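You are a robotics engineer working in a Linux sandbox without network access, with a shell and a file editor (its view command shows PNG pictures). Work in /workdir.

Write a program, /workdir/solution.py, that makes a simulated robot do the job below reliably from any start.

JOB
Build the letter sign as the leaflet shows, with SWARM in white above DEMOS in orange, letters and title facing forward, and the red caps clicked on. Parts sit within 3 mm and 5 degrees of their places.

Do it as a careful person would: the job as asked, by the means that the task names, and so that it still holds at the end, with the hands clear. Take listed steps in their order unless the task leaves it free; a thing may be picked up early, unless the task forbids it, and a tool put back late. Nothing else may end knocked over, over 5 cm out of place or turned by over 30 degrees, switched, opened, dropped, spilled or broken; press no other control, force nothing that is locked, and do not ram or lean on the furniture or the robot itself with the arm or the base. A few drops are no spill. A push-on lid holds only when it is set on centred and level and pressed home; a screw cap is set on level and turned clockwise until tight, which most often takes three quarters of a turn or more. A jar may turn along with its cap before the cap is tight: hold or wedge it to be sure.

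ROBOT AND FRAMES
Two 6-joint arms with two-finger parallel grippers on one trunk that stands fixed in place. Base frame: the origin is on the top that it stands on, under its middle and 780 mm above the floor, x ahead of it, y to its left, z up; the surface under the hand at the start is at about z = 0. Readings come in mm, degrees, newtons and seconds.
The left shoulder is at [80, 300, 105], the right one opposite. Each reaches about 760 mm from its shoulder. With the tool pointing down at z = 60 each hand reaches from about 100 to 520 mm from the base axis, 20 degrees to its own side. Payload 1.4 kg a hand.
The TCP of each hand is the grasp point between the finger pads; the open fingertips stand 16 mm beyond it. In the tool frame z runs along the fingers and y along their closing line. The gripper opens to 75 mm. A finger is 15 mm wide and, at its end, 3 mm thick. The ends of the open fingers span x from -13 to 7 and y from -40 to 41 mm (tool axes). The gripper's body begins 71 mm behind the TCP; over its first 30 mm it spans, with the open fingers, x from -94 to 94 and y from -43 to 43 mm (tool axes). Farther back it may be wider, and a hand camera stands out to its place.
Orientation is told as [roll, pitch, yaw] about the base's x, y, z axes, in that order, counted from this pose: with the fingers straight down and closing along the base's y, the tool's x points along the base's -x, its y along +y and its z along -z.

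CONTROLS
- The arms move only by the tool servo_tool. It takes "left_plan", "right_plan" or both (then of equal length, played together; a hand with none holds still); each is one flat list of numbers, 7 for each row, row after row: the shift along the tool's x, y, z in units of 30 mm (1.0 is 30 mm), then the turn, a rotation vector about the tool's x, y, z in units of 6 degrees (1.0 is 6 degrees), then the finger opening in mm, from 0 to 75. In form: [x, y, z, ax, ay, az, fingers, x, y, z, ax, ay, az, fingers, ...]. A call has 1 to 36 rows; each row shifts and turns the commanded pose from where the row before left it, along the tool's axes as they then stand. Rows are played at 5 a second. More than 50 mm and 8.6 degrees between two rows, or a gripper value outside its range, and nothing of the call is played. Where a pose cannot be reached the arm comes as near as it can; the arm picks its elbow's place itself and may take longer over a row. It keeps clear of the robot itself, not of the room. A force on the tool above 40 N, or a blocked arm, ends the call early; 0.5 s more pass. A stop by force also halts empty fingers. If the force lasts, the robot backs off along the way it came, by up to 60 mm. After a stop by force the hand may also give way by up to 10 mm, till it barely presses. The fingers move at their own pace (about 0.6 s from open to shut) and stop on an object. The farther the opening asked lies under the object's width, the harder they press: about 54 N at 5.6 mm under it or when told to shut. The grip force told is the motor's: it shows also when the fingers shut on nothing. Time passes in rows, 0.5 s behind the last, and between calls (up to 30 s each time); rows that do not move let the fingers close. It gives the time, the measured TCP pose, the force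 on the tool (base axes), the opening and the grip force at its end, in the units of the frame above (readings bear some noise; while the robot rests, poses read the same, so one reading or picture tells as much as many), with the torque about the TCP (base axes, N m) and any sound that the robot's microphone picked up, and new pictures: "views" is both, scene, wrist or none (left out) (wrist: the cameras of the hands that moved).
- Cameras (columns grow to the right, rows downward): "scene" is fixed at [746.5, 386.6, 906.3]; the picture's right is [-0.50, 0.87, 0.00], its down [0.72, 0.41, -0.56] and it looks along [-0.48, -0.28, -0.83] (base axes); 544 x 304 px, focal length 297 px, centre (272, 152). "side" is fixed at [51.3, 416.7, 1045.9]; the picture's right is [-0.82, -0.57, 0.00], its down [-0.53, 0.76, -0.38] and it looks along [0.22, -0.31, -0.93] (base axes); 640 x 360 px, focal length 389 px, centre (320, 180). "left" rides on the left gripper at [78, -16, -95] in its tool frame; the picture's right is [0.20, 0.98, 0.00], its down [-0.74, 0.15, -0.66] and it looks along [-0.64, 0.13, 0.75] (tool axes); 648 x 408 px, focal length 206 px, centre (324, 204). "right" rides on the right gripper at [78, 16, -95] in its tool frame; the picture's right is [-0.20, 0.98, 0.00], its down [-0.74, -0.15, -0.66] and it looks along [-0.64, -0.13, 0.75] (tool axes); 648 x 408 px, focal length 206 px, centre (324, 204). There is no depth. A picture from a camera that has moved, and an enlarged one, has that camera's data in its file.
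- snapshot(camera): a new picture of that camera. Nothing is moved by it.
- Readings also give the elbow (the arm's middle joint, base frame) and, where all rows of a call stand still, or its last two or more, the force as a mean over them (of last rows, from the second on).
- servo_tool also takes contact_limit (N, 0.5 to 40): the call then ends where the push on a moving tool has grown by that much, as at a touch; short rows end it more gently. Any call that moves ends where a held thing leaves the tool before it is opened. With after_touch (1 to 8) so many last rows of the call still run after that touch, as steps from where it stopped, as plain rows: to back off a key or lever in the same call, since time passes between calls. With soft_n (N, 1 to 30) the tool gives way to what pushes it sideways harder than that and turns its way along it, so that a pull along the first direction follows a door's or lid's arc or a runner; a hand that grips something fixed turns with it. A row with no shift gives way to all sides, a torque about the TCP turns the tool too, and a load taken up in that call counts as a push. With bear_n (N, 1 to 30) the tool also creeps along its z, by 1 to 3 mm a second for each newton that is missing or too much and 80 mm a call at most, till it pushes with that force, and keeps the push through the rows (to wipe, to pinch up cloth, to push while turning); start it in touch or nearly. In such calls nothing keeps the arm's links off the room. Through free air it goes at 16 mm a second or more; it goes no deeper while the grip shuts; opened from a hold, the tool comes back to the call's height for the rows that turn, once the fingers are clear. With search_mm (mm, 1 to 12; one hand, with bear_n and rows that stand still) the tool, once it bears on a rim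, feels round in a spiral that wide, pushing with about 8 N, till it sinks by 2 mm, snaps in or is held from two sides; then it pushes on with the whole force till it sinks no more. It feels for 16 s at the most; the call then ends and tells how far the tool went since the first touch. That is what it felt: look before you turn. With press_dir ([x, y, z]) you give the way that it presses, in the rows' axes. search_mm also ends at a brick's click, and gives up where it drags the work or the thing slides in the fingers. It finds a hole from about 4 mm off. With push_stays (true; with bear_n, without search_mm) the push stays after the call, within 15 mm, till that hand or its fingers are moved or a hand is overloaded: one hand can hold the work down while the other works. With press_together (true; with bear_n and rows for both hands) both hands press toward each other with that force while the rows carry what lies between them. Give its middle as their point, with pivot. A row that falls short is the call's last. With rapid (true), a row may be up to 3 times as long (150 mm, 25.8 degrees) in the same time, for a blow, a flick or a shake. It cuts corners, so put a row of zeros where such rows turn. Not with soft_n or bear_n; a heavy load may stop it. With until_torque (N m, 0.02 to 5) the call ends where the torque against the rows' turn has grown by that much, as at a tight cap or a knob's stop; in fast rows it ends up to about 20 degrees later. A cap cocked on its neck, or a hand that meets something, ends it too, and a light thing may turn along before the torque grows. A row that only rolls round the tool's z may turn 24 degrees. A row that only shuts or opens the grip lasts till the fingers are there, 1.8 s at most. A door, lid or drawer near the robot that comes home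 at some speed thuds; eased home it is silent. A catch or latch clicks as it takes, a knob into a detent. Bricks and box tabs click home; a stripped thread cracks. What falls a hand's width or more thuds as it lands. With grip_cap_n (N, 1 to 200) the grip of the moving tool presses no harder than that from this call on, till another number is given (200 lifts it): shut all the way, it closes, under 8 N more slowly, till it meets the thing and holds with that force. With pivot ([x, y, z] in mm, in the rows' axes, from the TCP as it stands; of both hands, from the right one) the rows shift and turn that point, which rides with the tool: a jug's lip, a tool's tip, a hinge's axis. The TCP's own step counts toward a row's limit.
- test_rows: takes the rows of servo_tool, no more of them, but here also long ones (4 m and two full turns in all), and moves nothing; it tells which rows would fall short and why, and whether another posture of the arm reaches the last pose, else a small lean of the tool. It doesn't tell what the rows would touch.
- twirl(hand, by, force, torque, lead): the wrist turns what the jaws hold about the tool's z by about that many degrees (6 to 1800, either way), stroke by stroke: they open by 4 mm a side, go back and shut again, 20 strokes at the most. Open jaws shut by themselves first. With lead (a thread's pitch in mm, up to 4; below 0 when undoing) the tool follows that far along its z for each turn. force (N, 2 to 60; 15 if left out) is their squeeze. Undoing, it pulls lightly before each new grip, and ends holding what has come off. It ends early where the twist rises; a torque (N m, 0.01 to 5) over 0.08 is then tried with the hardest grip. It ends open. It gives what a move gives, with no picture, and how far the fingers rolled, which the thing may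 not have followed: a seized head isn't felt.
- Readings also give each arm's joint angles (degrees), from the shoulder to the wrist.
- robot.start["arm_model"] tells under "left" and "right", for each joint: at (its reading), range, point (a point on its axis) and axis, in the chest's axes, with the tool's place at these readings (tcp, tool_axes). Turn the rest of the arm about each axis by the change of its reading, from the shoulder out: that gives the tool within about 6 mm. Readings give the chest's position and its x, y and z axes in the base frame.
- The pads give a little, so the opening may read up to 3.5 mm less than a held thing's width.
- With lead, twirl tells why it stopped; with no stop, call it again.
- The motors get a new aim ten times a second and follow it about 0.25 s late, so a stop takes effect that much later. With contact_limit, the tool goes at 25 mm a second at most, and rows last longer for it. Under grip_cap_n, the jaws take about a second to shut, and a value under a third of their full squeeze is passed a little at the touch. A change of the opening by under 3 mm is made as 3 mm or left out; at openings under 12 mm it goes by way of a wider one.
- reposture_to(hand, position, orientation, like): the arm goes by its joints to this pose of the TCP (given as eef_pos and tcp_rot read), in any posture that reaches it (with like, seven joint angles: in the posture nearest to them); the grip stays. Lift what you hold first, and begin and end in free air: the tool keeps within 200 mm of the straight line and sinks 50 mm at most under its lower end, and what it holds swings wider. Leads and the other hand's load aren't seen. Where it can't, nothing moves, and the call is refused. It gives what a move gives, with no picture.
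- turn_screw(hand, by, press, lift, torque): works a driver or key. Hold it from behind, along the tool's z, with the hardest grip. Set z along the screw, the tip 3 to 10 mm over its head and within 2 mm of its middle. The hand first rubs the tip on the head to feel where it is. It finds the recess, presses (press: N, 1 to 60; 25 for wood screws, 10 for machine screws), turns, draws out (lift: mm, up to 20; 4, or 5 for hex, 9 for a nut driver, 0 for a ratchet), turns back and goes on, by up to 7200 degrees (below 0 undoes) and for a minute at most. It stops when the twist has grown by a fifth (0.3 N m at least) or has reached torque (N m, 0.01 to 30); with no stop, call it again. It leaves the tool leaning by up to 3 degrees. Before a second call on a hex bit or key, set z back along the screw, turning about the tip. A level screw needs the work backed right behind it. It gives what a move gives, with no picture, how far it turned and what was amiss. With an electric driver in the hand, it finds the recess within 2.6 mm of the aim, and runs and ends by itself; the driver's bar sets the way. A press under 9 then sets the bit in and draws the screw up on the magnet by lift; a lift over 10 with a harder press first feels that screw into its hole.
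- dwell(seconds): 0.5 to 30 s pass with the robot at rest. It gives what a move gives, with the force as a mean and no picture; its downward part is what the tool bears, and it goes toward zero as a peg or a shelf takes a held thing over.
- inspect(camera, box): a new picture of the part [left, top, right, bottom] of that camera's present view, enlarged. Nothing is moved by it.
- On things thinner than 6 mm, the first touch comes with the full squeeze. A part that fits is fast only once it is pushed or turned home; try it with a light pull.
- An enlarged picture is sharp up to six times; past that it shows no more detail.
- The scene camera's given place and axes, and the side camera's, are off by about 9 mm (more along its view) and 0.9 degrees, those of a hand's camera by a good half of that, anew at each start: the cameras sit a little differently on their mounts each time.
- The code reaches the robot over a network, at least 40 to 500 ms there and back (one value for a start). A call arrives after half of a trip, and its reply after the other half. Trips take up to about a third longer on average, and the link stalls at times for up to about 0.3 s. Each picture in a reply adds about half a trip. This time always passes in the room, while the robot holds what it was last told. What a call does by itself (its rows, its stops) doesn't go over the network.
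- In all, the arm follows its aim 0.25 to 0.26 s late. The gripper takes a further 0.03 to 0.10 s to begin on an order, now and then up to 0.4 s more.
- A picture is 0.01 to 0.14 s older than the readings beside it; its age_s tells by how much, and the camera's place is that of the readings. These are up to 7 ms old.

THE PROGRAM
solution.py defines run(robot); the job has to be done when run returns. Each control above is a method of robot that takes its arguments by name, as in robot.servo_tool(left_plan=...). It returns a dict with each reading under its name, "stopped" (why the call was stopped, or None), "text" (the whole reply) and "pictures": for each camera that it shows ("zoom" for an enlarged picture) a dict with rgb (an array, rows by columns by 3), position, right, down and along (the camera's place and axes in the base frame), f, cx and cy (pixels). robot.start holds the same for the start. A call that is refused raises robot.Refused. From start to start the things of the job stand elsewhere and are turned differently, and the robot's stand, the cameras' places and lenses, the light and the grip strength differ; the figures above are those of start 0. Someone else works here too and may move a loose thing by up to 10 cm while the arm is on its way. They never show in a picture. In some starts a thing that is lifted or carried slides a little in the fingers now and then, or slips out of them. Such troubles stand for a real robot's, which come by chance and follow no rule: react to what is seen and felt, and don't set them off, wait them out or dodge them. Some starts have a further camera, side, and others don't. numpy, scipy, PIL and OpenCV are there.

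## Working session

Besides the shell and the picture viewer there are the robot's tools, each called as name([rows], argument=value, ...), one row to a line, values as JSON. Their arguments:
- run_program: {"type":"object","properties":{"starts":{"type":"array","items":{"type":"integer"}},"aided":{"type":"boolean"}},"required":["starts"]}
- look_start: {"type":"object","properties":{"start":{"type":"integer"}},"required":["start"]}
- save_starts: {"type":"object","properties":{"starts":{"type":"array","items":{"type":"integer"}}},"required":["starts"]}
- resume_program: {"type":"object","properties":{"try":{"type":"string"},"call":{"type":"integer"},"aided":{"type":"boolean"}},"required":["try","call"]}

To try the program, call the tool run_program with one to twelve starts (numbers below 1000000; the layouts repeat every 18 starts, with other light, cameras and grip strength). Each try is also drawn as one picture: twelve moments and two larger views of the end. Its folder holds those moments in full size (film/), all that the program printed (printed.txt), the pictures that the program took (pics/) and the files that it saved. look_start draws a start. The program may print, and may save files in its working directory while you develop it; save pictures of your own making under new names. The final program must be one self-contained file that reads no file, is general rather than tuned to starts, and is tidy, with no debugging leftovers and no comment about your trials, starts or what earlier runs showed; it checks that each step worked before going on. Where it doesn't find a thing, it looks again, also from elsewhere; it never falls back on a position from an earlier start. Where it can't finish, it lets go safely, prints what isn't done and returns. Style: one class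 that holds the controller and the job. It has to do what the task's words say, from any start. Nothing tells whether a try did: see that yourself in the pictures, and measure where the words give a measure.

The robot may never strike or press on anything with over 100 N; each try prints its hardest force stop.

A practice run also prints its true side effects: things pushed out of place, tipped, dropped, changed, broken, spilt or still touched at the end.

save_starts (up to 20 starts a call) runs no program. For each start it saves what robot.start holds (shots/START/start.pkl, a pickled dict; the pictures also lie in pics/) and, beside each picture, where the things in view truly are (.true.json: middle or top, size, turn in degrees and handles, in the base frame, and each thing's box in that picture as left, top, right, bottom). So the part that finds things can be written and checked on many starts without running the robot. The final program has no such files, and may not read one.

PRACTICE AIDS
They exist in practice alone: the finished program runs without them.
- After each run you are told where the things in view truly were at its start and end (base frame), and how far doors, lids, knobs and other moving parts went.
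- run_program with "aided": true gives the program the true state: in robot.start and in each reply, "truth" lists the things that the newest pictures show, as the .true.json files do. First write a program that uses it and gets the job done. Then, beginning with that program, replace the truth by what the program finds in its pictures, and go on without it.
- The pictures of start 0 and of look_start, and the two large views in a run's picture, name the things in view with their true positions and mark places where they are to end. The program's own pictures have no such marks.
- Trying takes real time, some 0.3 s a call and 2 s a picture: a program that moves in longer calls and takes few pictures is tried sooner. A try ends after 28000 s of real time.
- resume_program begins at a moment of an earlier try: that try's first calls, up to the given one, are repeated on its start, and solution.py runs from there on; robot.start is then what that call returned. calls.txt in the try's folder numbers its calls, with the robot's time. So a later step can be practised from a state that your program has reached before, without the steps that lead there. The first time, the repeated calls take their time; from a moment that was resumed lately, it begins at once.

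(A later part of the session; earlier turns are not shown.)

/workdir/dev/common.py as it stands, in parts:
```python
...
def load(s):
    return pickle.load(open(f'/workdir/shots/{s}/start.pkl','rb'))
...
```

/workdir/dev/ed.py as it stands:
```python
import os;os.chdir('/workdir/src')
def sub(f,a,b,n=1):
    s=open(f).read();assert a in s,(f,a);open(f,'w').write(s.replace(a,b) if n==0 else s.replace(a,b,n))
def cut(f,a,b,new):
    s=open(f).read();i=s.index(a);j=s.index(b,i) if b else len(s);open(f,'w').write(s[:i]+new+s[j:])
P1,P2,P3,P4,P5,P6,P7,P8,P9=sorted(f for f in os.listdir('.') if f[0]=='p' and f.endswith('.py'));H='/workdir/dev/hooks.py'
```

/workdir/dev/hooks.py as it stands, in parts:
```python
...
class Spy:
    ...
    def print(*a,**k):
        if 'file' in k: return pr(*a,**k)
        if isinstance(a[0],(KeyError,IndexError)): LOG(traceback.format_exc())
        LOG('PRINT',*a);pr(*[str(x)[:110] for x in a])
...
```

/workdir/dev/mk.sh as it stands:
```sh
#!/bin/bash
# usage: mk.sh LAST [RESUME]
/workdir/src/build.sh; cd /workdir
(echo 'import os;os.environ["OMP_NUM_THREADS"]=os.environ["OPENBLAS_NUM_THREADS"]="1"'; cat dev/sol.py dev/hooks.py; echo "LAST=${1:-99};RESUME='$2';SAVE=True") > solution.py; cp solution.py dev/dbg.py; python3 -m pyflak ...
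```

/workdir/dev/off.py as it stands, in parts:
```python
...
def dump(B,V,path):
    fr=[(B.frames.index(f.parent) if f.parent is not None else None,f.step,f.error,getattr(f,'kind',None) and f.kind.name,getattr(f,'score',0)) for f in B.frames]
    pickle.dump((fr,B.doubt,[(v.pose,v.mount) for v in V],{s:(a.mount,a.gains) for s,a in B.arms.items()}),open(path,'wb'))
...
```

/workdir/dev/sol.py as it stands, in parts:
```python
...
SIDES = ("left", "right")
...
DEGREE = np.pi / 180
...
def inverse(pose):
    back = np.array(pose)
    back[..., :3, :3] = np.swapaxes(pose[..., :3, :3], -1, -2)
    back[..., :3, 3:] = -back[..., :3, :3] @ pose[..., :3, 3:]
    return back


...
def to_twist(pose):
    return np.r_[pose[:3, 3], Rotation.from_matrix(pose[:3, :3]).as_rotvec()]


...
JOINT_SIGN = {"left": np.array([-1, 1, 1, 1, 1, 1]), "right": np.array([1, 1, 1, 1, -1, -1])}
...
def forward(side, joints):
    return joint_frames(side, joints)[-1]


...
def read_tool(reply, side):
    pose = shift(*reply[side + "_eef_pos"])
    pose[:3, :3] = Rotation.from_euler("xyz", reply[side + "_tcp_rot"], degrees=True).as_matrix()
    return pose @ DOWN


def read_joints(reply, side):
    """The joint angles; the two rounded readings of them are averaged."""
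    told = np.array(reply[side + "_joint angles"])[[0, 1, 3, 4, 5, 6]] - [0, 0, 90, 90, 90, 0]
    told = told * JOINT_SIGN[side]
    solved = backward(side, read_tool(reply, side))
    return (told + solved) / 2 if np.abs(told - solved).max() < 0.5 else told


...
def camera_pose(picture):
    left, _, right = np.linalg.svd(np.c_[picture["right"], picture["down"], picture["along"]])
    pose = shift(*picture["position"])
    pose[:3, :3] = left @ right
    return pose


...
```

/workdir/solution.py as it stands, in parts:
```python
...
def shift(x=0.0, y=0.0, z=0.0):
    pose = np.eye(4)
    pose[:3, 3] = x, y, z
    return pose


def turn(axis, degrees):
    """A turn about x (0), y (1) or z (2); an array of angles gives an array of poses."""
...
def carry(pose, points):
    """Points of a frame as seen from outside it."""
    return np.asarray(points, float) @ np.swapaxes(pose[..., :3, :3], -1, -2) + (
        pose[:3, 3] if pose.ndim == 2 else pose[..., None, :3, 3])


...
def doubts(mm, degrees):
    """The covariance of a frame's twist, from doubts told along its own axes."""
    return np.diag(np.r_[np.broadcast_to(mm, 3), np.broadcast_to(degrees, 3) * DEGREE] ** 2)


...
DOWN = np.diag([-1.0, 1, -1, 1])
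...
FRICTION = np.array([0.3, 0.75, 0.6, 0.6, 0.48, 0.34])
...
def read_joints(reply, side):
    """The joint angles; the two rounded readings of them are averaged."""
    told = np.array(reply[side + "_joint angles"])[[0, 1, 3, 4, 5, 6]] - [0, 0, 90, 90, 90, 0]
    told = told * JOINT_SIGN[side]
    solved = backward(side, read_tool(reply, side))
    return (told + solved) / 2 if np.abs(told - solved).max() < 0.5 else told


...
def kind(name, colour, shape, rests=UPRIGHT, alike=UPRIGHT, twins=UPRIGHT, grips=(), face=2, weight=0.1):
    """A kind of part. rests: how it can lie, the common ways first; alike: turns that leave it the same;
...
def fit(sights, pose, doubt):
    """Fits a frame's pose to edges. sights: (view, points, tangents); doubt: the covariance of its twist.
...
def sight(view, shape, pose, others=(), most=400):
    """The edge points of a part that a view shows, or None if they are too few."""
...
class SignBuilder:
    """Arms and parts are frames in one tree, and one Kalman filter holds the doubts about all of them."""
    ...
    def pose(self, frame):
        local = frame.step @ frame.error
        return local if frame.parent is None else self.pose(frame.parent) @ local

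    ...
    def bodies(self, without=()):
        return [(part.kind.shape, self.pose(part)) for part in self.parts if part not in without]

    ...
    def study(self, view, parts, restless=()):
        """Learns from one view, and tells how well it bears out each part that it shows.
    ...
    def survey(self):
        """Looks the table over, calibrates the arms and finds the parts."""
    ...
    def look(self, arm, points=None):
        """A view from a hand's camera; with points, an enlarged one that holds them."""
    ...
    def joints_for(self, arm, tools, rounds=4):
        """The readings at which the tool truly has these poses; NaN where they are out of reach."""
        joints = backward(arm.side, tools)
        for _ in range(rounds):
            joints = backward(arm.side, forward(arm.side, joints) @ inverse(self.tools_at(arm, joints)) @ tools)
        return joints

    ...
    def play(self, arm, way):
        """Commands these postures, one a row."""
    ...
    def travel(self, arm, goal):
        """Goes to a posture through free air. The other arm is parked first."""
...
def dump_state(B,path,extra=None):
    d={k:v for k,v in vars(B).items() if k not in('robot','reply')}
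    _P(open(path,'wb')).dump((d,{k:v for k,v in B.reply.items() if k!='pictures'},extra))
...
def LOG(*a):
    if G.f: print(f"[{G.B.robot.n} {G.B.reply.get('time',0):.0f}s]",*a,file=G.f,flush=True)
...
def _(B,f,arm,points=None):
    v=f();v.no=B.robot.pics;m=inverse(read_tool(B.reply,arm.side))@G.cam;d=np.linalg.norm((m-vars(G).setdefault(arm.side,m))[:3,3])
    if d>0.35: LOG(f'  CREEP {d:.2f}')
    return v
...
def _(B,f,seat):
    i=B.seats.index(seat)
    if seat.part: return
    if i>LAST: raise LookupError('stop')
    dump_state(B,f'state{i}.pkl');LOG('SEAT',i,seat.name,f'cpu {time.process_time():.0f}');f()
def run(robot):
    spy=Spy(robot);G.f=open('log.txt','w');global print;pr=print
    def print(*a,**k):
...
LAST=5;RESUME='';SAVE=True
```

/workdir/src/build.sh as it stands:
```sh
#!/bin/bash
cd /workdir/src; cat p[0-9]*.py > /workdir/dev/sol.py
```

```bash
cd /workdir/dev; cat off.py | head -50; cat common.py; ls ../runs/015_start3 | head -20; head -5 ../runs/015_start3/calls.txt | cut -c1-300; ls ../runs/015_start3/pics | head -5; cat ../runs/015_start3/pics/$(ls ../runs/015_start3/pics | grep json | head -1)
```

```text
import glob,pickle,json,time,sys
from sol import *
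import sol
cv2.setNumThreads(1)
from common import truth,save,load
np.set_printoptions(precision=2,suppress=True,linewidth=170)
def survey(s):
    d=glob.glob(f'/workdir/runs/0[01][90]_start{s}')[0]
    L=pickle.load(open(d+'/log.pkl','rb'));F=[f for f in sorted(glob.glob(d+'/pics/*.png')) if '/000_' not in f]
    for (side,r),f in zip(L,F): r['pictures'][side]['rgb']=cv2.imread(f)[...,::-1].copy()
    return L
def show(view,items=(),sc=1,gamma=.7,mask=True):
    im=(255*(view.image.clip(0,255)/255.)**gamma).astype('u1')
    if mask:
        e=cv2.morphologyEx((view.mask>0).astype('u1'),cv2.MORPH_GRADIENT,np.ones((2,2)))>0;im[e]=(255,0,255)
    im=cv2.resize(im,None,fx=sc,fy=sc,interpolation=cv2.INTER_CUBIC)
    for it in items:
        s=sight(view,*it,[o for o in items if o is not it],1000)
        if s:
            for p in (pixels(view,carry(inverse(view.pose)@it[1],s[1]))+.5)*sc-.5: cv2.circle(im,(int(p[0]*8),int(p[1]*8)),5,(0,255,0),-1,cv2.LINE_AA,3)
    return im
def sheet(ims,cols,path='/workdir/v/a.png'):
    ims=list(ims)
    while len(ims)%cols: ims.append(ims[0]*0)
    save(path,np.vstack([np.hstack(ims[i:i+cols]) for i in range(0,len(ims),cols)]))
def prepared(s):
    L=survey(s);B=SignBuilder(Record(start=load(s)));V=[]
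    for side,arm in B.arms.items():
        W=[open_view(r['pictures'][k],opening=r[k+'_opening'],arm=arm,joints=read_joints(r,k),mount=inverse(read_tool(r,k))@camera_pose(r['pictures'][k])) for k,r in L if k==side]
        arm.mount=find_mount(W)
        for v in W: v.mount=arm.mount;mask_hand(v)
        arm.gains=white_balance(W)
        for v in W: v.image*=arm.gains;B.revisit(v)
        V+=W
    return B,V
def true_parts(s):
    out=[]
    for t in truth(s):
        n=t['name'];out.append((n.split()[-1].upper() if n.startswith('sign letter') else {'sign base':'base','title block':'title','letter rail':'rail','square riser':'riser'}[n],np.array(t['centre'],float),t.get('yaw'),t.get('tilt',0)))
    return out
def compare(B,s,T=None):
    T=T or true_parts(s);P=[p for p in B.parts if p is not B.board]
    C=np.array([carry(B.pose(p),[0,0,{'base':22,'rail':8,'title':14,'riser':49,'cap':10}.get(p.kind.name,26)]) for p in P]);N=[p.kind.name.split()[-1] for p in P]
    X=np.eye(4)
    for lim in (25,8,4):
        pr=[(c,t[1]) for c,n in zip(C,N) for t in T if t[0]==n and np.linalg.norm(carry(X,c)-t[1])<lim]
        a,b=map(np.array,zip(*pr));u,v=a-a.mean(0),b-b.mean(0);th=np.degrees(np.arctan2((u[:,0]*v[:,1]-u[:,1]*v[:,0]).sum(),(u*v)[:,:2].sum()))
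        X=shift(*b.mean(0)[:2])@turn(2,th)@shift(*-a.mean(0)[:2])
    C=carry(X,C);bad=[];errs=[];used=set();sc=[]
    for t in T:
import pickle, json, glob, numpy as np, cv2
def load(s):
    return pickle.load(open(f'/workdir/shots/{s}/start.pkl','rb'))
def truth(s):
    out={}
    for f in glob.glob(f'/workdir/shots/{s}/pics/*.true.json'):
        for t in json.load(open(f))['things']:
            out[(t['name'],tuple(t['centre']))]=t
    return list(out.values())
def save(p,rgb): cv2.imwrite(p,np.ascontiguousarray(rgb[...,::-1]))
def pic(path):
    path=path[:-4] if path.endswith('.png') else path
    p=json.load(open(path+'.json'))
    for k in('position','right','down','along'): p[k]=np.array(p[k],float)
    p['rgb']=cv2.imread(path+'.png')[...,::-1].copy(); return p
def rectify(p,o,u,v,w,h,res):
    a,b=np.meshgrid(np.arange(0,w,res),np.arange(0,h,res))
    X=np.array(o)+a[...,None]*np.array(u)+b[...,None]*np.array(v)-p['position']
    z=X@p['along']
    return cv2.remap(p['rgb'],(p['cx']-.5+p['f']*(X@p['right'])/z).astype('f4'),(p['cy']-.5+p['f']*(X@p['down'])/z).astype('f4'),cv2.INTER_CUBIC)
calls.txt
film
film.png
log.txt
o020.jpg
o021.jpg
o022.jpg
o023.jpg
o024.jpg
o025.jpg
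o026.jpg
o027.jpg
o029.jpg
o030.jpg
o031.jpg
o032.jpg
o033.jpg
o034.jpg
o036.jpg
o037.jpg
1 1.3 s reposture_to
2 2.5 s reposture_to
3 4.3 s servo_tool
4 4.5 s inspect
5 6.5 s servo_tool
000_left.json
000_left.png
000_right.json
000_right.png
000_scene.json
{"position": [321.4, 279.6, 210.9], "right": [-0.2027, 0.9792, -0.0114], "down": [0.7419, 0.1612, 0.6508], "along": [0.6392, 0.1235, -0.7591], "f": 206.2, "cx": 324.0, "cy": 204.0, "age_s": 0.039}
```

```bash
cd /workdir/dev; cat > m1.py <<'E'
import pickle,sys
from sol import *
np.set_printoptions(precision=2,suppress=True,linewidth=200)
log=pickle.load(open('../runs/009_start3/log.pkl','rb'))
ref={}
for side,r in log:
    p=r['pictures'].get(side) if r.get('pictures') else None
    if p is None: print(side,list(r.keys())[:3]);continue
    m=inverse(read_tool(r,side))@camera_pose(p)
    ref.setdefault(side,m)
    t=to_twist(inverse(ref[side])@m);t[3:]/=DEGREE
    print(side,read_joints(r,side).round(),(m-ref[side])[:3,3],t[3:],p.get('age_s'))
E
python3 m1.py
```

```text
left [ 70.  15. -10. -10. -25. 107.] [0. 0. 0.] [0. 0. 0.] 0.024
left [ 52. -20.  33. -15. -32.  94.] [-0.48 -0.13 -0.29] [0.04 0.01 0.04] 0.031
left [ 14.  18. -18.  -9.  27. 112.] [-0.19  0.17  0.  ] [ 0.01 -0.01  0.  ] 0.042
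left [-43.  -9.  11. -11.   8.  56.] [-0.53  0.55  0.01] [-0.09 -0.11 -0.08] 0.042
left [-73. -15.  31. -11.  42. -93.] [-0.27  0.48  0.22] [-0.04  0.01 -0.07] 0.041
left [ -42.   24.  -27.  -14.   -9. -109.] [ 0.32  0.27 -0.25] [-0.09 -0.04  0.02] 0.015
left [ -21.   11.   -9.  -12.  -10. -111.] [ 0.33  0.27 -0.15] [-0.04  0.06  0.04] 0.021
left [ 45.  -6.  -2.  -9.  -4. -81.] [-0.35  0.98  0.22] [-0.12 -0.11 -0.06] 0.04
right [-35. -20.  15. -10.  15.  76.] [0. 0. 0.] [0. 0. 0.] 0.03
right [ -5.   4.  -3. -11.  18. 109.] [ 0.37 -0.9  -0.26] [ 0.12  0.05 -0.02] 0.027
right [ 33.   9.  -8. -15.  17. 107.] [ 0.96 -0.99 -0.02] [0.1  0.05 0.05] 0.034
right [ 59.  17. -17.  -9.   1. 104.] [ 1.53 -0.45 -0.26] [0.08 0.14 0.08] 0.041
right [ 84.  12.  -2. -10. -34. 100.] [ 2.22 -0.2   0.19] [0.04 0.12 0.02] 0.038
right [ 63.  -6.  21. -20. -32. 109.] [ 1.75 -0.34 -0.  ] [ 0.06  0.1  -0.02] 0.044
right [ 53.   7.  -9. -10.  -3. -35.] [ 0.    0.87 -0.23] [ 0.   -0.06 -0.03] 0.032
right [ 20.  -1.  -2. -11.  -2.  26.] [-0.09  0.03 -0.29] [-0.01  0.04 -0.05] 0.038
```

```bash
cd /workdir/dev; cat > m1.py <<'E'
import pickle,sys
from sol import *
np.set_printoptions(precision=2,suppress=True,linewidth=200)
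for s in (3,5):
  log=pickle.load(open(f'../runs/009_start{s}/log.pkl','rb'))
  ref={}
  for side,r in log:
    p=r['pictures'].get(side) if r.get('pictures') else None
    told=(np.array(r[side + "_joint angles"])[[0, 1, 3, 4, 5, 6]] - [0, 0, 90, 90, 90, 0])*JOINT_SIGN[side]
    F=forward(side,told);R=read_tool(r,side);C=camera_pose(p)
    m=inverse(F)@C
    ref.setdefault(side,m)
    t=to_twist(inverse(ref[side])@m);t[3:]/=DEGREE
    u=to_twist(inverse(F)@R);u[3:]/=DEGREE
    print(side,told.round(),(m-ref[side])[:3,3],t[3:],'read-fk',(R-F)[:3,3],u[3:],r['chest position'])
E
python3 m1.py
```

```text
left [ 70.  15. -10. -10. -25. 106.] [0. 0. 0.] [0. 0. 0.] read-fk [-0.22  0.13  0.37] [ 0.08  0.01 -0.01] [-0.1, -0.2, 105.0]
left [ 52. -20.  33. -15. -32.  94.] [-0.2   0.15  0.39] [-0.05  0.03  0.08] read-fk [-0.04 -0.3  -0.05] [ 0.01 -0.07  0.  ] [-0.1, -0.2, 105.0]
left [ 14.  18. -18.  -9.  27. 112.] [-0.31 -0.02  0.32] [ 0.01  0.02 -0.03] read-fk [0.08 0.18 0.24] [ 0.07  0.01 -0.05] [-0.1, -0.2, 105.0]
left [-43.  -8.  11. -11.   8.  56.] [-0.24  0.89  0.57] [-0.07 -0.05  0.02] read-fk [-0.34  0.28 -0.21] [-0.03  0.05  0.03] [-0.1, -0.2, 105.0]
left [-73. -14.  31. -11.  42. -93.] [-0.28  0.59  0.52] [-0.14  0.11  0.07] read-fk [-0.23 -0.35  0.06] [-0.11 -0.05  0.03] [-0.1, -0.2, 105.0]
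left [ -42.   24.  -28.  -14.   -9. -109.] [ 0.17  0.59 -0.25] [-0.05  0.05  0.18] read-fk [ 0.04 -0.25  0.5 ] [-0.09  0.09  0.06] [-0.1, -0.2, 105.0]
left [ -21.   11.   -9.  -12.  -10. -111.] [0.1  0.16 0.89] [-0.18 -0.    0.02] read-fk [-0.55 -0.28 -0.4 ] [ 0.11 -0.14  0.02] [-0.1, -0.2, 105.0]
left [ 45.  -6.  -2.  -9.  -4. -81.] [-0.05  0.88  0.94] [-0.11 -0.1  -0.1 ] read-fk [-0.24  0.06 -0.37] [ 0.1   0.02 -0.04] [-0.1, -0.2, 105.0]
right [-35. -20.  15. -10.  15.  76.] [0. 0. 0.] [0. 0. 0.] read-fk [-0.12  0.13 -0.1 ] [-0.1   0.05 -0.03] [-0.1, -0.2, 105.0]
right [ -5.   4.  -3. -11.  18. 108.] [ 0.42 -0.71 -0.09] [ 0.04 -0.03 -0.06] read-fk [-0.16  0.01 -0.14] [-0.   -0.02 -0.  ] [-0.1, -0.2, 105.0]
right [ 33.   9.  -8. -15.  17. 107.] [ 1.01 -0.96  0.26] [-0.02  0.05  0.05] read-fk [-0.2  -0.01 -0.19] [-0.08 -0.06 -0.03] [-0.1, -0.2, 105.0]
right [ 59.  17. -17.  -8.   2. 104.] [ 1.6  -0.23 -0.09] [0.03 0.02 0.09] read-fk [ 0.03 -0.13 -0.17] [-0.01  0.02  0.07] [-0.1, -0.2, 105.0]
right [ 84.  12.  -2. -10. -34. 100.] [2.03 0.1  0.3 ] [-0.    0.08  0.04] read-fk [-0.1  -0.41 -0.17] [-0.07  0.01  0.01] [-0.1, -0.2, 105.0]
right [ 63.  -6.  21. -20. -32. 109.] [ 1.58 -0.38  0.14] [-0.05  0.01 -0.01] read-fk [-0.19  0.11 -0.2 ] [-0.01 -0.04  0.04] [-0.1, -0.2, 105.0]
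right [ 53.   6.  -9. -10.  -2. -35.] [-0.19  0.75 -0.2 ] [-0.08 -0.15 -0.06] read-fk [ 0.3  -0.07  0.08] [ 0.01 -0.02  0.01] [-0.1, -0.2, 105.0]
right [ 20.  -2.  -2. -11.  -2.  26.] [-0.3   0.26 -0.33] [-0.01 -0.05 -0.09] read-fk [-0.05  0.25 -0.02] [-0.    0.07  0.01] [-0.1, -0.2, 105.0]
left [ 70.  14.  -9. -11. -25. 107.] [0. 0. 0.] [0. 0. 0.] read-fk [-0.18  0.51 -0.09] [-0.04  0.03 -0.01] [-0.0, -0.1, 105.1]
left [ 51. -20.  33. -16. -32.  94.] [ 0.15  0.29 -0.45] [ 0.03 -0.04 -0.03] read-fk [0.26 0.49 0.14] [ 0.03  0.03 -0.  ] [-0.0, -0.1, 105.1]
left [ 14.  17. -17.  -9.  27. 111.] [0.43 0.86 0.11] [-0.01  0.04  0.05] read-fk [0.02 0.03 0.3 ] [ 0.04  0.02 -0.09] [-0.0, -0.1, 105.1]
left [-43.  -9.  11. -11.   8.  56.] [1.49 0.81 0.36] [0.08 0.09 0.14] read-fk [ 0.   -0.18 -0.12] [-0.   -0.04  0.04] [-0.0, -0.1, 105.1]
left [-73. -14.  30. -12.  42. -92.] [ 0.54  0.08 -0.03] [-0.01  0.06 -0.02] read-fk [0.12 0.2  0.33] [-0.07 -0.06 -0.1 ] [-0.0, -0.1, 105.1]
left [ -41.   23.  -26.  -15.  -10. -110.] [ 0.95 -0.54  0.12] [ 0.03  0.04 -0.05] read-fk [ 0.11  0.44 -0.16] [ 0.09 -0.01 -0.07] [-0.0, -0.1, 105.1]
left [ -21.   11.   -9.  -12.  -10. -110.] [0.61 0.59 0.37] [ 0.03 -0.01  0.1 ] read-fk [ 0.14 -0.5   0.28] [-0.02  0.02  0.05] [-0.0, -0.1, 105.1]
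left [ 46.  -6.  -2. -10.  -5. -81.] [1.39 0.5  0.15] [0.12 0.05 0.09] read-fk [0.21 0.18 0.05] [-0.07  0.03 -0.02] [-0.0, -0.1, 105.1]
right [-35. -20.  15. -11.  15.  76.] [0. 0. 0.] [0. 0. 0.] read-fk [0.16 0.09 0.24] [ 0.09  0.02 -0.05] [-0.0, -0.1, 105.1]
right [ -5.   5.  -4. -11.  18. 108.] [-1.2  -0.07  0.38] [-0.03  0.02  0.15] read-fk [-0.31  0.45 -0.23] [-0.02 -0.05 -0.02] [-0.0, -0.1, 105.1]
right [ 33.   9.  -9. -15.  18. 107.] [-0.48 -0.68  0.56] [-0.02 -0.03  0.14] read-fk [ 0.29 -0.   -0.2 ] [ 0.01 -0.    0.07] [-0.0, -0.1, 105.1]
right [ 59.  17. -17.  -9.   2. 104.] [-0.75 -0.92  0.18] [-0.09 -0.04  0.03] read-fk [-0.35  0.12  0.22] [ 0.   -0.03 -0.04] [-0.0, -0.1, 105.1]
right [ 84.  12.  -2. -10. -35. 100.] [ 0.08 -0.95 -0.39] [-0.04 -0.09  0.04] read-fk [-0.23  0.04  0.06] [ 0.04  0.04 -0.04] [-0.0, -0.1, 105.1]
right [ 63.  -5.  20. -20. -31. 109.] [-0.12 -1.07 -0.06] [-0.06 -0.04  0.02] read-fk [ 0.    0.12 -0.26] [-0.02 -0.   -0.01] [-0.0, -0.1, 105.1]
right [ 53.   6. -10.  -9.  -3. -35.] [ 0.78  0.34 -0.35] [ 0.05 -0.    0.09] read-fk [-0.12  0.14  0.28] [0.03 0.01 0.  ] [-0.0, -0.1, 105.1]
right [ 20.  -2.  -2. -11.  -1.  26.] [0.07 0.15 0.06] [-0.04  0.03  0.04] read-fk [0.21 0.2  0.26] [ 0.04 -0.12 -0.07] [-0.0, -0.1, 105.1]
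```

```bash
cd /workdir/dev; cat > m1.py <<'E'
import pickle,sys,glob
from sol import *
np.set_printoptions(precision=2,suppress=True,linewidth=200)
for s in (3,5,7,8):
  log=pickle.load(open(f'../runs/009_start{s}/log.pkl','rb'))
  for sd in SIDES:
    A=[];b=[];b2=[];Q=[]
    for side,r in log:
        if side!=sd: continue
        p=r['pictures'][side]
        told=(np.array(r[side + "_joint angles"])[[0, 1, 3, 4, 5, 6]] - [0, 0, 90, 90, 90, 0])*JOINT_SIGN[side]
        F=forward(side,told);R=read_tool(r,side);C=camera_pose(p)
        A.append(np.c_[R[:3,:3],np.eye(3)]);b.append(C[:3,3]-R[:3,3]);b2.append(C[:3,3]-F[:3,3])
    A=np.vstack(A)
    for bb in (b,b2):
        bb=np.concatenate(bb);x=np.linalg.lstsq(A,bb,rcond=None)[0];print(s,sd,x,'rms',(A@x-bb).std().round(2),end=' | ')
    print()
E
python3 m1.py
```

```text
3 left [ 77.77 -16.23 -94.87   0.41   0.37  -0.47] rms 0.11 | 3 left [ 77.8  -16.19 -94.59   0.13   0.31  -0.2 ] rms 0.28 | 
3 right [ 77.96  16.13 -94.76   0.67   0.58   0.97] rms 0.11 | 3 right [ 77.8   16.27 -95.02   0.76   0.55   0.63] rms 0.15 | 
5 left [ 77.83 -16.15 -94.92  -0.46   0.22  -0.65] rms 0.11 | 5 left [ 77.78 -16.26 -94.95  -0.34   0.33  -0.58] rms 0.24 | 
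5 right [ 77.81  16.17 -94.95  -0.76   0.46   0.94] rms 0.11 | 5 right [ 77.68  16.19 -95.03  -0.75   0.55   0.91] rms 0.21 | 
7 left [ 77.84 -16.1  -94.86   0.54   0.04  -0.7 ] rms 0.13 | 7 left [ 77.88 -16.09 -94.82   0.52   0.04  -0.64] rms 0.13 | 
7 right [ 77.85  16.05 -94.55   0.79   0.19   1.27] rms 0.12 | 7 right [ 77.95  16.12 -94.29   0.77   0.22   1.55] rms 0.17 | 
8 left [ 77.86 -16.12 -95.05  -0.24  -0.34  -0.62] rms 0.1 | 8 left [ 77.95 -16.21 -94.77  -0.41  -0.36  -0.39] rms 0.2 | 
8 right [ 77.73  16.15 -95.03  -0.48  -0.6    0.7 ] rms 0.15 | 8 right [ 77.91  16.12 -95.04  -0.51  -0.65   0.76] rms 0.21 | 
```

```bash
cd /workdir; grep -v CREEP runs/015_start3/log.txt | sed -n '20,135p' | grep -v "travel" | cut -c1-200
```

```text
[40 57s] IDENT rail@[400  82  14] yaw90 tilt0 -> rail@[400  82  14] yaw90 tilt0 [1, 2, 3] rail 299/0.65 rail 79/0.47 rail 66/0.45
[40 57s] IDENT rail@[469  82  14] yaw90 tilt0 -> rail@[469  82  14] yaw90 tilt0 [1, 2, 3] rail 225/0.59 rail 60/0.45 rail 44/0.44
[40 57s] IDENT base@[287  82  28] yaw-90 tilt0 -> base@[287  82  28] yaw-90 tilt0 [1, 2, 3] base 315/0.66 base -83/0.33
[40 57s] FOUND 21 missing [] cpu 22
[112 143s] IDENT oM@[223 402  33] yaw43 tilt1 -> oM@[223 402  33] yaw43 tilt0 [20, 36, 64] oM 196/0.73 oM 194/0.72 oO -63/0.29
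[112 143s] IDENT oD@[323 327  33] yaw-90 tilt0 -> oD@[323 327  33] yaw-90 tilt0 [21, 52] oD 94/0.63 oD -15/0.36 oE -22/0.34
[112 143s] IDENT cap@[382 462  15] yaw5 tilt0 -> cap@[381 462  15] yaw4 tilt0 [22, 53, 59] cap 31/0.62 cap 29/0.60 cap -4/0.30
[112 143s] IDENT cap@[473 297  15] yaw3 tilt0 -> cap@[472 297  15] yaw-1 tilt0 [37, 60] cap 26/0.65 cap 26/0.65 cap 6/0.31
[112 143s] IDENT cap@[448 383  15] yaw-5 tilt0 -> cap@[447 383  15] yaw-6 tilt0 [23, 38, 61] cap 53/0.74 cap 49/0.71 cap 8/0.37
[112 143s] IDENT wW@[323 412  33] yaw90 tilt0 -> wW@[323 412  33] yaw89 tilt0 [24, 54] wW 122/0.68 wW 118/0.67 wA -28/0.33
[112 143s] IDENT wR@[258 327  33] yaw-90 tilt0 -> wR@[258 327  33] yaw-90 tilt0 [25, 55, 65] wR 135/0.62 wR -31/0.35 wA -47/0.32
[112 143s] IDENT wM@[388 412  33] yaw90 tilt0 -> wM@[389 412  33] yaw90 tilt0 [26, 56, 74] wM 169/0.68 wM 165/0.61 wR -40/0.27
[112 143s] IDENT wA@[ 345 -219   33] yaw46 tilt0 -> wA@[ 345 -221   33] yaw-134 tilt0 [29, 47, 67] wA 50/0.48 wA 50/0.48 wR -106/0.21
[112 143s] IDENT title@[ 219 -132   22] yaw25 tilt2 -> DROPPED [42, 68, 72] title -0/0.22 title -35/0.20
[112 143s] IDENT riser@[ 463 -170   55] yaw-0 tilt0 -> riser@[ 463 -170   55] yaw-1 tilt0 [30, 69] riser 52/0.54
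[112 143s] IDENT oE@[ 257 -254   33] yaw-90 tilt0 -> oE@[ 256 -255   33] yaw-90 tilt0 [31, 48, 70] oE 36/0.46 oE -50/0.32 oD -58/0.30
[112 143s] IDENT oS@[388 327  33] yaw-90 tilt0 -> oS@[388 327  33] yaw-90 tilt0 [27, 39, 57] oS 104/0.57 oS 39/0.46 oD -9/0.39
[112 143s] IDENT oO@[ 407 -247   33] yaw83 tilt0 -> oO@[ 407 -247   33] yaw83 tilt0 [32, 43] oO 45/0.50 oO 43/0.51 oD -10/0.36
[112 143s] IDENT cap@[427 332  15] yaw-4 tilt0 -> cap@[427 332  15] yaw-5 tilt0 [40, 62, 75] cap 29/0.68 cap 28/0.70 cap 5/0.43
[112 143s] IDENT wS@[ 259 -194   33] yaw-170 tilt0 -> wS@[ 259 -195   33] yaw-170 tilt0 [33, 44, 49] wS 44/0.43 wS 2/0.34 wR -55/0.25
[112 143s] IDENT riser@[ 463 -245   55] yaw0 tilt0 -> riser@[ 463 -245   55] yaw-0 tilt0 [34, 45, 50] riser 102/0.57
[112 143s] SEAT 1 title cpu 28
[146 206s] IDENT title@[ 219 -133   21] yaw25 tilt0 -> title@[ 219 -133   21] yaw26 tilt0 [89, 91, 93] title 39/0.40 title 27/0.37
[146 206s] GRASP title title@[ 219 -133   21] yaw26 tilt0 left cost 1.6 w14 lean 0 at [ 0.  0. 30.]
[149 214s]  see#94 f206 title 0.69 d [-0.   3.7  0.7  4.9 -0.7 -0.2] tool [-0.8 -0.6  1.2 -0.  -0.2 -0.2] rail44 board34 base67 wA65 riser64 oE63 oO51 wS50 riser54
[150 214s]  see#95 f526 title 0.64 d [ 0.1  0.2 -0.2  0.4  0.1 -0.2] tool [-0.  -0.1  0.2  0.  -0.  -0. ] board35 base46 wS65
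[150 214s]  miss 3.46
[151 216s]  glide [ 1.2  2.4 -7.5] err [-1.  -2.6  2.2] [0.7 0.4 0.4] lead [-0.17  0.89 -0.56  0.8   0.61 -0.11] F [-1.3, 2.3, -0.3]
[152 216s]  see#96 f516 title 0.63 d [ 1.1  4.1 -1.9  4.9 -0.4 -0.5] tool [-0.3 -1.2  0.2  0.1  0.  -0.1] board54 base59 wS58
[152 216s]  miss 3.78
[152 216s] PRINT title: the pose is out of reach
[152 216s] GRASP title title@[ 219 -128   18] yaw25 tilt10 right cost 2.6 w58 lean 10 at [ 0.  0. 32.]
[155 225s]  see#97 f206 title 0.80 d [ -1.5  -6.2   5.2 -11.2   1.8  -0. ] tool [ 0.9 -0.6  0.5 -0.3  0.  -0. ] rail79 board86 base59 riser51 oE42 wS46
[156 225s]  see#98 f445 title 0.87 d [ 0.1  0.  -0.1  0.3 -0.3  0.1] tool [-0.1 -0.   0.3 -0.1  0.  -0. ] board74 base77 wS58
[156 225s]  miss 1.70
[157 228s]  glide [-1.5  4.5  0.7] err [-0.2  0.5  0. ] [ 0.6  0.1 -0.1] lead [ 0.28  0.27 -0.3   0.32 -0.65 -0.46] F [-0.5, -1.0, 0.9]
[158 228s]  see#99 f437 title 0.90 d [ 0.1 -0.2  0.2 -0.2  0.1  0. ] tool [ 0.1 -0.2  0.2 -0.1  0.1  0. ] board59 base79 oE47 wS53
[158 228s]  miss 0.80
[159 230s]  glide [  0.5  -0.8 -22.8] err [-0.6 -0.2 -0.8] [ 0.5 -0.2  0.3] lead [ 0.12  0.36  0.6  -0.75 -0.59 -0.05] F [-1.6, -0.7, -0.3]
[161 232s]  fingers 0 -> 57.1 55.2
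[162 234s]  glide [ 0.  0. 12.] err [ 0.2 -0.6  0.4] [-0.1  0.   0.1] lead [-0.13 -0.46 -0.66  0.56 -0.1   0.27] F [-0.1, 1.9, -0.6]
[162 234s] PLACE title [236.  82.  12.] tilt 0 lean 0
[165 243s]  see#100 f206 title 0.60 d [-0.2 -0.1 -0.6  0.4 -0.  -0.2] tool [ 0.4  0.3  0.7 -0.1  0.   0. ] base61 oM25 wR21
[166 243s]  see#101 f401 title 0.64 d [ 0.   0.   0.1 -0.1 -0.1 -0.1] tool [-0.  0.  0. -0.  0.  0.] base69
[167 244s]  glide [ 1.   2.1 -2.6] err [ 1.  -0.8 -1.6] [-0.2  0.   0.2] lead [-0.15  0.52  0.41 -0.46  0.51  0.56] F [0.9, -0.7, 0.4]
[168 244s]  see#102 f401 title 0.66 d [ 0.  0.  0. -0. -0. -0.] tool [0. 0. 0. 0. 0. 0.] base3
[169 246s]  glide [-1.   0.8 -1.4] err [-1.3  0.5 -1.1] [-0.1 -0.3 -0.5] lead [ 0.2  -0.8   0.36 -0.47  0.24  0.15] F [0.2, 1.5, -0.1]
[170 246s]  see#103 f396 title 0.66 d [ 0.   0.   0.  -0.  -0.1 -0. ] tool [ 0. -0.  0. -0. -0. -0.] base68
[171 247s]  glide [ 1.3 -0.5 -1.3] err [1.7 0.1 1.1] [0.  0.  0.2] lead [-0.05 -0.89  0.75 -0.73 -0.45 -0.36] F [0.3, 1.7, 0.0]
[172 247s]  see#104 f397 title 0.65 d [ 0.   0.   0.  -0.1 -0.   0. ] tool [ 0.  0.  0.  0.  0. -0.] base6
[172 247s]  miss 1.79
[173 249s]  glide [-1.7 -0.1 -2.7] err [-0.4 -0.7 -1. ] [-0.2  0.   0.1] lead [ 0.22 -0.94  0.59 -0.7  -0.36 -0.25] F [0.2, 0.3, 0.5]
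[174 249s]  see#105 f393 title 0.57 d [ 0. -0. -0. -0. -0.  0.] tool [-0.1 -0.  -0.   0.   0.  -0. ] base64
[174 249s]  miss 0.89
[175 250s]  glide [0.5 0.6 0. ] err [ 1.1 -1.3 -0.9] [ 0.  -0.   0.2] lead [-0.06 -0.82  0.18 -0.42  0.36  0.33] F [0.2, 1.2, -0.9]
[176 250s]  see#106 f394 title 0.60 d [ 0. -0.  0. -0. -0.  0.] tool [ 0.  0.  0.  0.  0. -0.] base5
[176 250s]  miss 1.72
[177 251s]  glide [-1.1  1.2  3.9] err [-0.3 -0.4  0.6] [-0.2  0.1 -0.1] lead [ 0.2  -0.83 -0.42  0.25 -0.32  0.3 ] F [-1.1, -1.0, -1.4]
[178 251s]  see#107 f396 title 0.65 d [-0.  0.  0.  0. -0.  0.] tool [ 0. -0.  0.  0.  0. -0.] base59
[178 251s]  miss 0.49
[179 254s]  glide [  0.2   0.3 -18.1] err [-0.6 -0.2  0.5] [-0.2 -0.1 -0.1] lead [ 0.17  0.57  0.76 -0.93  0.34 -0.35] F [0.2, 0.8, 3.6]
[179 254s]  height -0.90
[182 257s]  fingers 64 -> 64.0 0.1
[183 258s]  glide [ 0.2 -0.1 27. ] err [ 1.2 -0.5 -1.8] [-0.3 -0.1  0.1] lead [-0.07 -1.06 -0.37  0.4  -0.03  0.2 ] F [0.6, 0.4, -0.1]
[184 258s]  see#108 f443 title 0.59 d [ 1.2  1.3 -0.3 -0.1  0.1 -0.1] tool [-0.5 -0.4 -0.2  0.  -0.  -0. ] base17
[184 258s] VERIFY title [ 0.5  0.7 -0.  -0.1  0.1 -0.1] ok
[184 258s] SEAT 2 left riser cpu 34
[184 258s] GRASP left riser riser@[ 463 -169   55] yaw-0 tilt0 right cost 5.0 w24 lean 0 at [ 0.  0. 65.]
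[187 268s]  see#109 f206 riser 0.61 d [ 0.6 -2.5 -0.4 -0.5  0.2  0. ] tool [ 1.2 -0.4 -0.4 -0.3  0.1  0. ] rail36 rail3 board67 base25 wA63 oE51 oO36 wS29 riser47
[188 268s]  see#110 f465 riser 0.70 d [-0.1 -0.4 -0.8 -0.1  0.1  0.1] tool [ 0.2 -0.2 -0.3 -0.1  0.1 -0.1] wA59 oE70 oO66 riser62
[188 268s]  miss 1.25
[189 270s]  glide [-0.1 -1.2 -6.7] err [ 0.7  0.2 -1.6] [ 0.4 -0.1 -0.2] lead [-0.16  0.14  1.07 -0.84 -0.44  0.14] F [-1.4, 0.8, 1.0]
[190 270s]  see#111 f448 riser 0.71 d [ 0.  -0.5 -0.5 -0.1  0.   0. ] tool [ 0.4 -0.2 -0.3 -0.1  0.   0. ] board71 wA55 oE71 oO56 riser66
[190 270s]  miss 0.83
[191 272s]  glide [ -0.6  -0.9 -29.9] err [ 0.3 -1.  -1.2] [ 0.3 -0.1  0.1] lead [-0.07 -0.88  1.1  -0.93 -0.46 -0.26] F [1.1, 0.8, 0.3]
[192 273s]  glide [-0.3  1.   1.2] err [-0.5  0.9 -3.1] [-0.  -0.1 -0.1] lead [ 0.09 -0.9   0.37 -0.23 -0.36 -0.23] F [2.0, -0.2, 0.7]
```

```bash
cd /workdir/dev; python3 - <<'E'
from ed import *
sub(P1,'''    """The joint angles; the two rounded readings of them are averaged."""''','''    """The joint angles, taken from the tool's pose, whose reading is the finer one."""''')
sub(P1,'return (told + solved) / 2 if','return solved if')
sub(H,"""m=inverse(read_tool(B.reply,arm.side))@G.cam;d=np.linalg.norm((m-vars(G).setdefault(arm.side,m))[:3,3])
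    if d>0.35""","""m=G.cam[:3,3]-carry(read_tool(B.reply,arm.side),[77.85,16.15 if arm.side=='right' else -16.15,-94.9]);d=np.linalg.norm(m-vars(G).setdefault(arm.side,m))
    if d>0.7""")
sub(H,"""    if i>LAST: raise LookupError('stop')
    dump_state(B,f'state{i}.pkl');LOG('SEAT',i,seat.name,f'cpu {time.process_time():.0f}');f()""","""    dump_state(B,f'state{i}.pkl');LOG('SEAT',i,seat.name,f'cpu {time.process_time():.0f}')
    if i>LAST: raise LookupError('stop')
    f()""")
E
cat > x1.py <<'E'

def experiment(B):
    rng=np.random.default_rng(1);out=[]
    c=B.pose(B.seats[0].part)[:3,3]
    for arm,at,yaw in ((B.arms[0],c+[20,70,75],20),(B.arms[1],c+[40,-110,75],-20)):
        goal=B.joints_for(arm,shift(*at)@turn(2,yaw)@DOWN)
        B.travel(arm,goal);v=B.look(arm);B.study(v,B.parts)
        for i in range(54):
            mode=i%3;q0=arm.joints;c0=arm.command
            d=rng.choice([-1,1],6)*rng.uniform(0.1,0.7,6)-0.15*(q0-goal)
            end=q0+d+np.sign(d)*FRICTION*0.9
            if mode==0: way=[end,end]
            elif mode==1:
                a=q0+np.sign(d)*FRICTION*0.6;way=[a,*np.linspace(a,end,4)[1:]]
            else:
                a=q0+np.sign(d)*FRICTION*0.6;way=[a,*np.linspace(a,end,8)[1:],end]
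            B.play(arm,way)
            v=B.look(arm);items=B.bodies()
            S=[]
            for p in B.parts:
                s=sight(v,p.kind.shape,B.pose(p),B.bodies([p,B.board]),300)
                if s and p is not B.board:
                    L=inverse(B.pose(arm.tool))@B.pose(p);S.append((v,carry(L,s[1]),s[2]@L[:3,:3].T))
            r=fit(S,B.pose(arm.tool),doubts(2,0.5))
            out.append(dict(side=arm.side,mode=mode,q0=q0,c0=c0,d=d,end=end,q=arm.joints,tw=-r.twist,info=r.information,sup=np.concatenate(r.support).mean(),cam=G.cam,tool=read_tool(B.reply,arm.side),F=B.reply[arm.side+'_force']))
            pickle.dump(out,open('x1.pkl','wb'))
SignBuilder.confirm=lambda B,p:None
def _b(B): B.survey();experiment(B)
SignBuilder.build=_b
E
./mk.sh 99; cat x1.py >> ../solution.py; cd ..; python3 -c "import solution"
```

```text
(no output)
```

run_program(starts=[3,7,22], aided=true)

```text
start 3: the program ran to its end; ended at 312 s after 262 calls; force stops 0; side effects: none; picture: runs/016_start3/film.png
truly, at the start (base frame, mm): sign base middle [281.0, 82.0, 28.0], turned -90.0 degrees; title block middle [214.0, -131.0, 20.0], turned 25.0 degrees; letter rail middle [394.0, 82.0, 14.0], turned -90.0 degrees; letter rail middle [463.0, 82.0, 14.0], turned -90.0 degrees; square riser middle [457.0, -168.0, 55.0], turned -90.0 degrees; square riser middle [457.0, -243.0, 55.0], turned -90.0 degrees; sign letter s middle [254.0, -193.0, 32.0], turned -170.0 degrees; sign letter w middle [317.0, 412.0, 32.0], turned -90.0 degrees; sign letter a middle [340.0, -218.0, 32.0], turned -134.0 degrees; sign letter r middle [252.0, 327.0, 32.0], turned -90.0 degrees; sign letter m middle [382.0, 412.0, 32.0], turned -90.0 degrees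; sign letter d middle [317.0, 327.0, 32.0], turned -90.0 degrees; sign letter e middle [252.0, -253.0, 32.0], turned -90.0 degrees; sign letter m middle [217.0, 401.0, 32.0], turned -137.0 degrees; sign letter o middle [401.0, -245.0, 32.0], turned -97.0 degrees; sign letter s middle [382.0, 327.0, 32.0], turned -90.0 degrees
truly, at the end (base frame, mm): sign base middle [281.0, 82.0, 28.0], turned -90.0 degrees; title block middle [214.0, -131.0, 20.0], turned 25.0 degrees; letter rail middle [394.0, 82.0, 14.0], turned -90.0 degrees; letter rail middle [463.0, 82.0, 14.0], turned -90.0 degrees; square riser middle [457.0, -168.0, 55.0], turned -90.0 degrees; square riser middle [457.0, -243.0, 55.0], turned -90.0 degrees; sign letter s middle [254.0, -193.0, 32.0], turned -170.0 degrees; sign letter w middle [317.0, 412.0, 32.0], turned -90.0 degrees; sign letter a middle [340.0, -218.0, 32.0], turned -134.0 degrees; sign letter r middle [252.0, 327.0, 32.0], turned -90.0 degrees; sign letter m middle [382.0, 412.0, 32.0], turned -90.0 degrees; sign letter d middle [317.0, 327.0, 32.0], turned -90.0 degrees; sign letter e middle [252.0, -253.0, 32.0], turned -90.0 degrees; sign letter m middle [217.0, 401.0, 32.0], turned -137.0 degrees; sign letter o middle [401.0, -245.0, 32.0], turned -97.0 degrees; sign letter s middle [382.0, 327.0, 32.0], turned -90.0 degrees

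start 7: the program ran to its end; ended at 283 s after 264 calls; force stops 0; side effects: none; picture: runs/016_start7/film.png
truly, at the start (base frame, mm): sign base middle [281.0, 82.0, 28.0], turned -90.0 degrees; title block middle [440.0, -204.0, 20.0], turned 7.0 degrees; letter rail middle [394.0, 82.0, 14.0], turned -90.0 degrees; letter rail middle [463.0, 82.0, 14.0], turned -90.0 degrees; square riser middle [457.0, -168.0, 55.0], turned -90.0 degrees; square riser middle [457.0, -243.0, 55.0], turned -90.0 degrees; sign letter s middle [367.0, -159.0, 32.0], turned -163.0 degrees; sign letter w middle [317.0, 412.0, 32.0], turned -90.0 degrees; sign letter a middle [309.0, -237.0, 32.0], turned 145.0 degrees; sign letter r middle [253.0, 313.0, 32.0], turned 32.0 degrees; sign letter m middle [375.0, 393.0, 32.0], turned -68.0 degrees; sign letter d middle [317.0, 327.0, 32.0], turned -90.0 degrees; sign letter e middle [232.0, -242.0, 32.0], turned 116.0 degrees; sign letter m middle [226.0, 377.0, 32.0], turned 35.0 degrees; sign letter o middle [390.0, -254.0, 32.0], turned 167.0 degrees; sign letter s middle [382.0, 327.0, 32.0], turned -90.0 degrees
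truly, at the end (base frame, mm): sign base middle [281.0, 82.0, 28.0], turned -90.0 degrees; title block middle [440.0, -204.0, 20.0], turned 7.0 degrees; letter rail middle [394.0, 82.0, 14.0], turned -90.0 degrees; letter rail middle [463.0, 82.0, 14.0], turned -90.0 degrees; square riser middle [457.0, -168.0, 55.0], turned -90.0 degrees; square riser middle [457.0, -243.0, 55.0], turned -90.0 degrees; sign letter s middle [367.0, -159.0, 32.0], turned -163.0 degrees; sign letter w middle [317.0, 412.0, 32.0], turned -90.0 degrees; sign letter a middle [309.0, -237.0, 32.0], turned 145.0 degrees; sign letter r middle [253.0, 313.0, 32.0], turned 32.0 degrees; sign letter m middle [375.0, 393.0, 32.0], turned -68.0 degrees; sign letter d middle [317.0, 327.0, 32.0], turned -90.0 degrees; sign letter e middle [232.0, -242.0, 32.0], turned 116.0 degrees; sign letter m middle [226.0, 377.0, 32.0], turned 35.0 degrees; sign letter o middle [390.0, -254.0, 32.0], turned 167.0 degrees; sign letter s middle [382.0, 327.0, 32.0], turned -90.0 degrees

start 22: the program ran to its end; ended at 281 s after 261 calls; force stops 0; side effects: none; picture: runs/016_start22/film.png
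truly, at the start (base frame, mm): sign base middle [252.0, 154.0, 28.0], turned -96.0 degrees; title block middle [372.0, -177.0, 20.0], turned 178.0 degrees; letter rail middle [394.0, 132.0, 14.0], turned -90.0 degrees; letter rail middle [463.0, 132.0, 14.0], turned -90.0 degrees; square riser middle [457.0, -118.0, 55.0], turned -90.0 degrees; square riser middle [457.0, -193.0, 55.0], turned -90.0 degrees; sign letter s middle [297.0, -133.0, 32.0], turned -86.0 degrees; sign letter w middle [317.0, 462.0, 32.0], turned -90.0 degrees; sign letter a middle [382.0, -118.0, 32.0], turned -90.0 degrees; sign letter r middle [252.0, 377.0, 32.0], turned -90.0 degrees; sign letter m middle [383.0, 450.0, 32.0], turned -45.0 degrees; sign letter d middle [301.0, 381.0, 32.0], turned -72.0 degrees; sign letter e middle [231.0, -104.0, 32.0], turned 133.0 degrees; sign letter m middle [227.0, 463.0, 32.0], turned -157.0 degrees; sign letter o middle [317.0, -198.0, 32.0], turned -90.0 degrees; sign letter s middle [382.0, 377.0, 32.0], turned -90.0 degrees
truly, at the end (base frame, mm): sign base middle [252.0, 154.0, 28.0], turned -96.0 degrees; title block middle [372.0, -177.0, 20.0], turned 178.0 degrees; letter rail middle [394.0, 132.0, 14.0], turned -90.0 degrees; letter rail middle [463.0, 132.0, 14.0], turned -90.0 degrees; square riser middle [457.0, -118.0, 55.0], turned -90.0 degrees; square riser middle [457.0, -193.0, 55.0], turned -90.0 degrees; sign letter s middle [297.0, -133.0, 32.0], turned -86.0 degrees; sign letter w middle [317.0, 462.0, 32.0], turned -90.0 degrees; sign letter a middle [382.0, -118.0, 32.0], turned -90.0 degrees; sign letter r middle [252.0, 377.0, 32.0], turned -90.0 degrees; sign letter m middle [383.0, 450.0, 32.0], turned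 -45.0 degrees; sign letter d middle [301.0, 381.0, 32.0], turned -72.0 degrees; sign letter e middle [231.0, -104.0, 32.0], turned 133.0 degrees; sign letter m middle [227.0, 463.0, 32.0], turned -157.0 degrees; sign letter o middle [317.0, -198.0, 32.0], turned -90.0 degrees; sign letter s middle [382.0, 377.0, 32.0], turned -90.0 degrees
```

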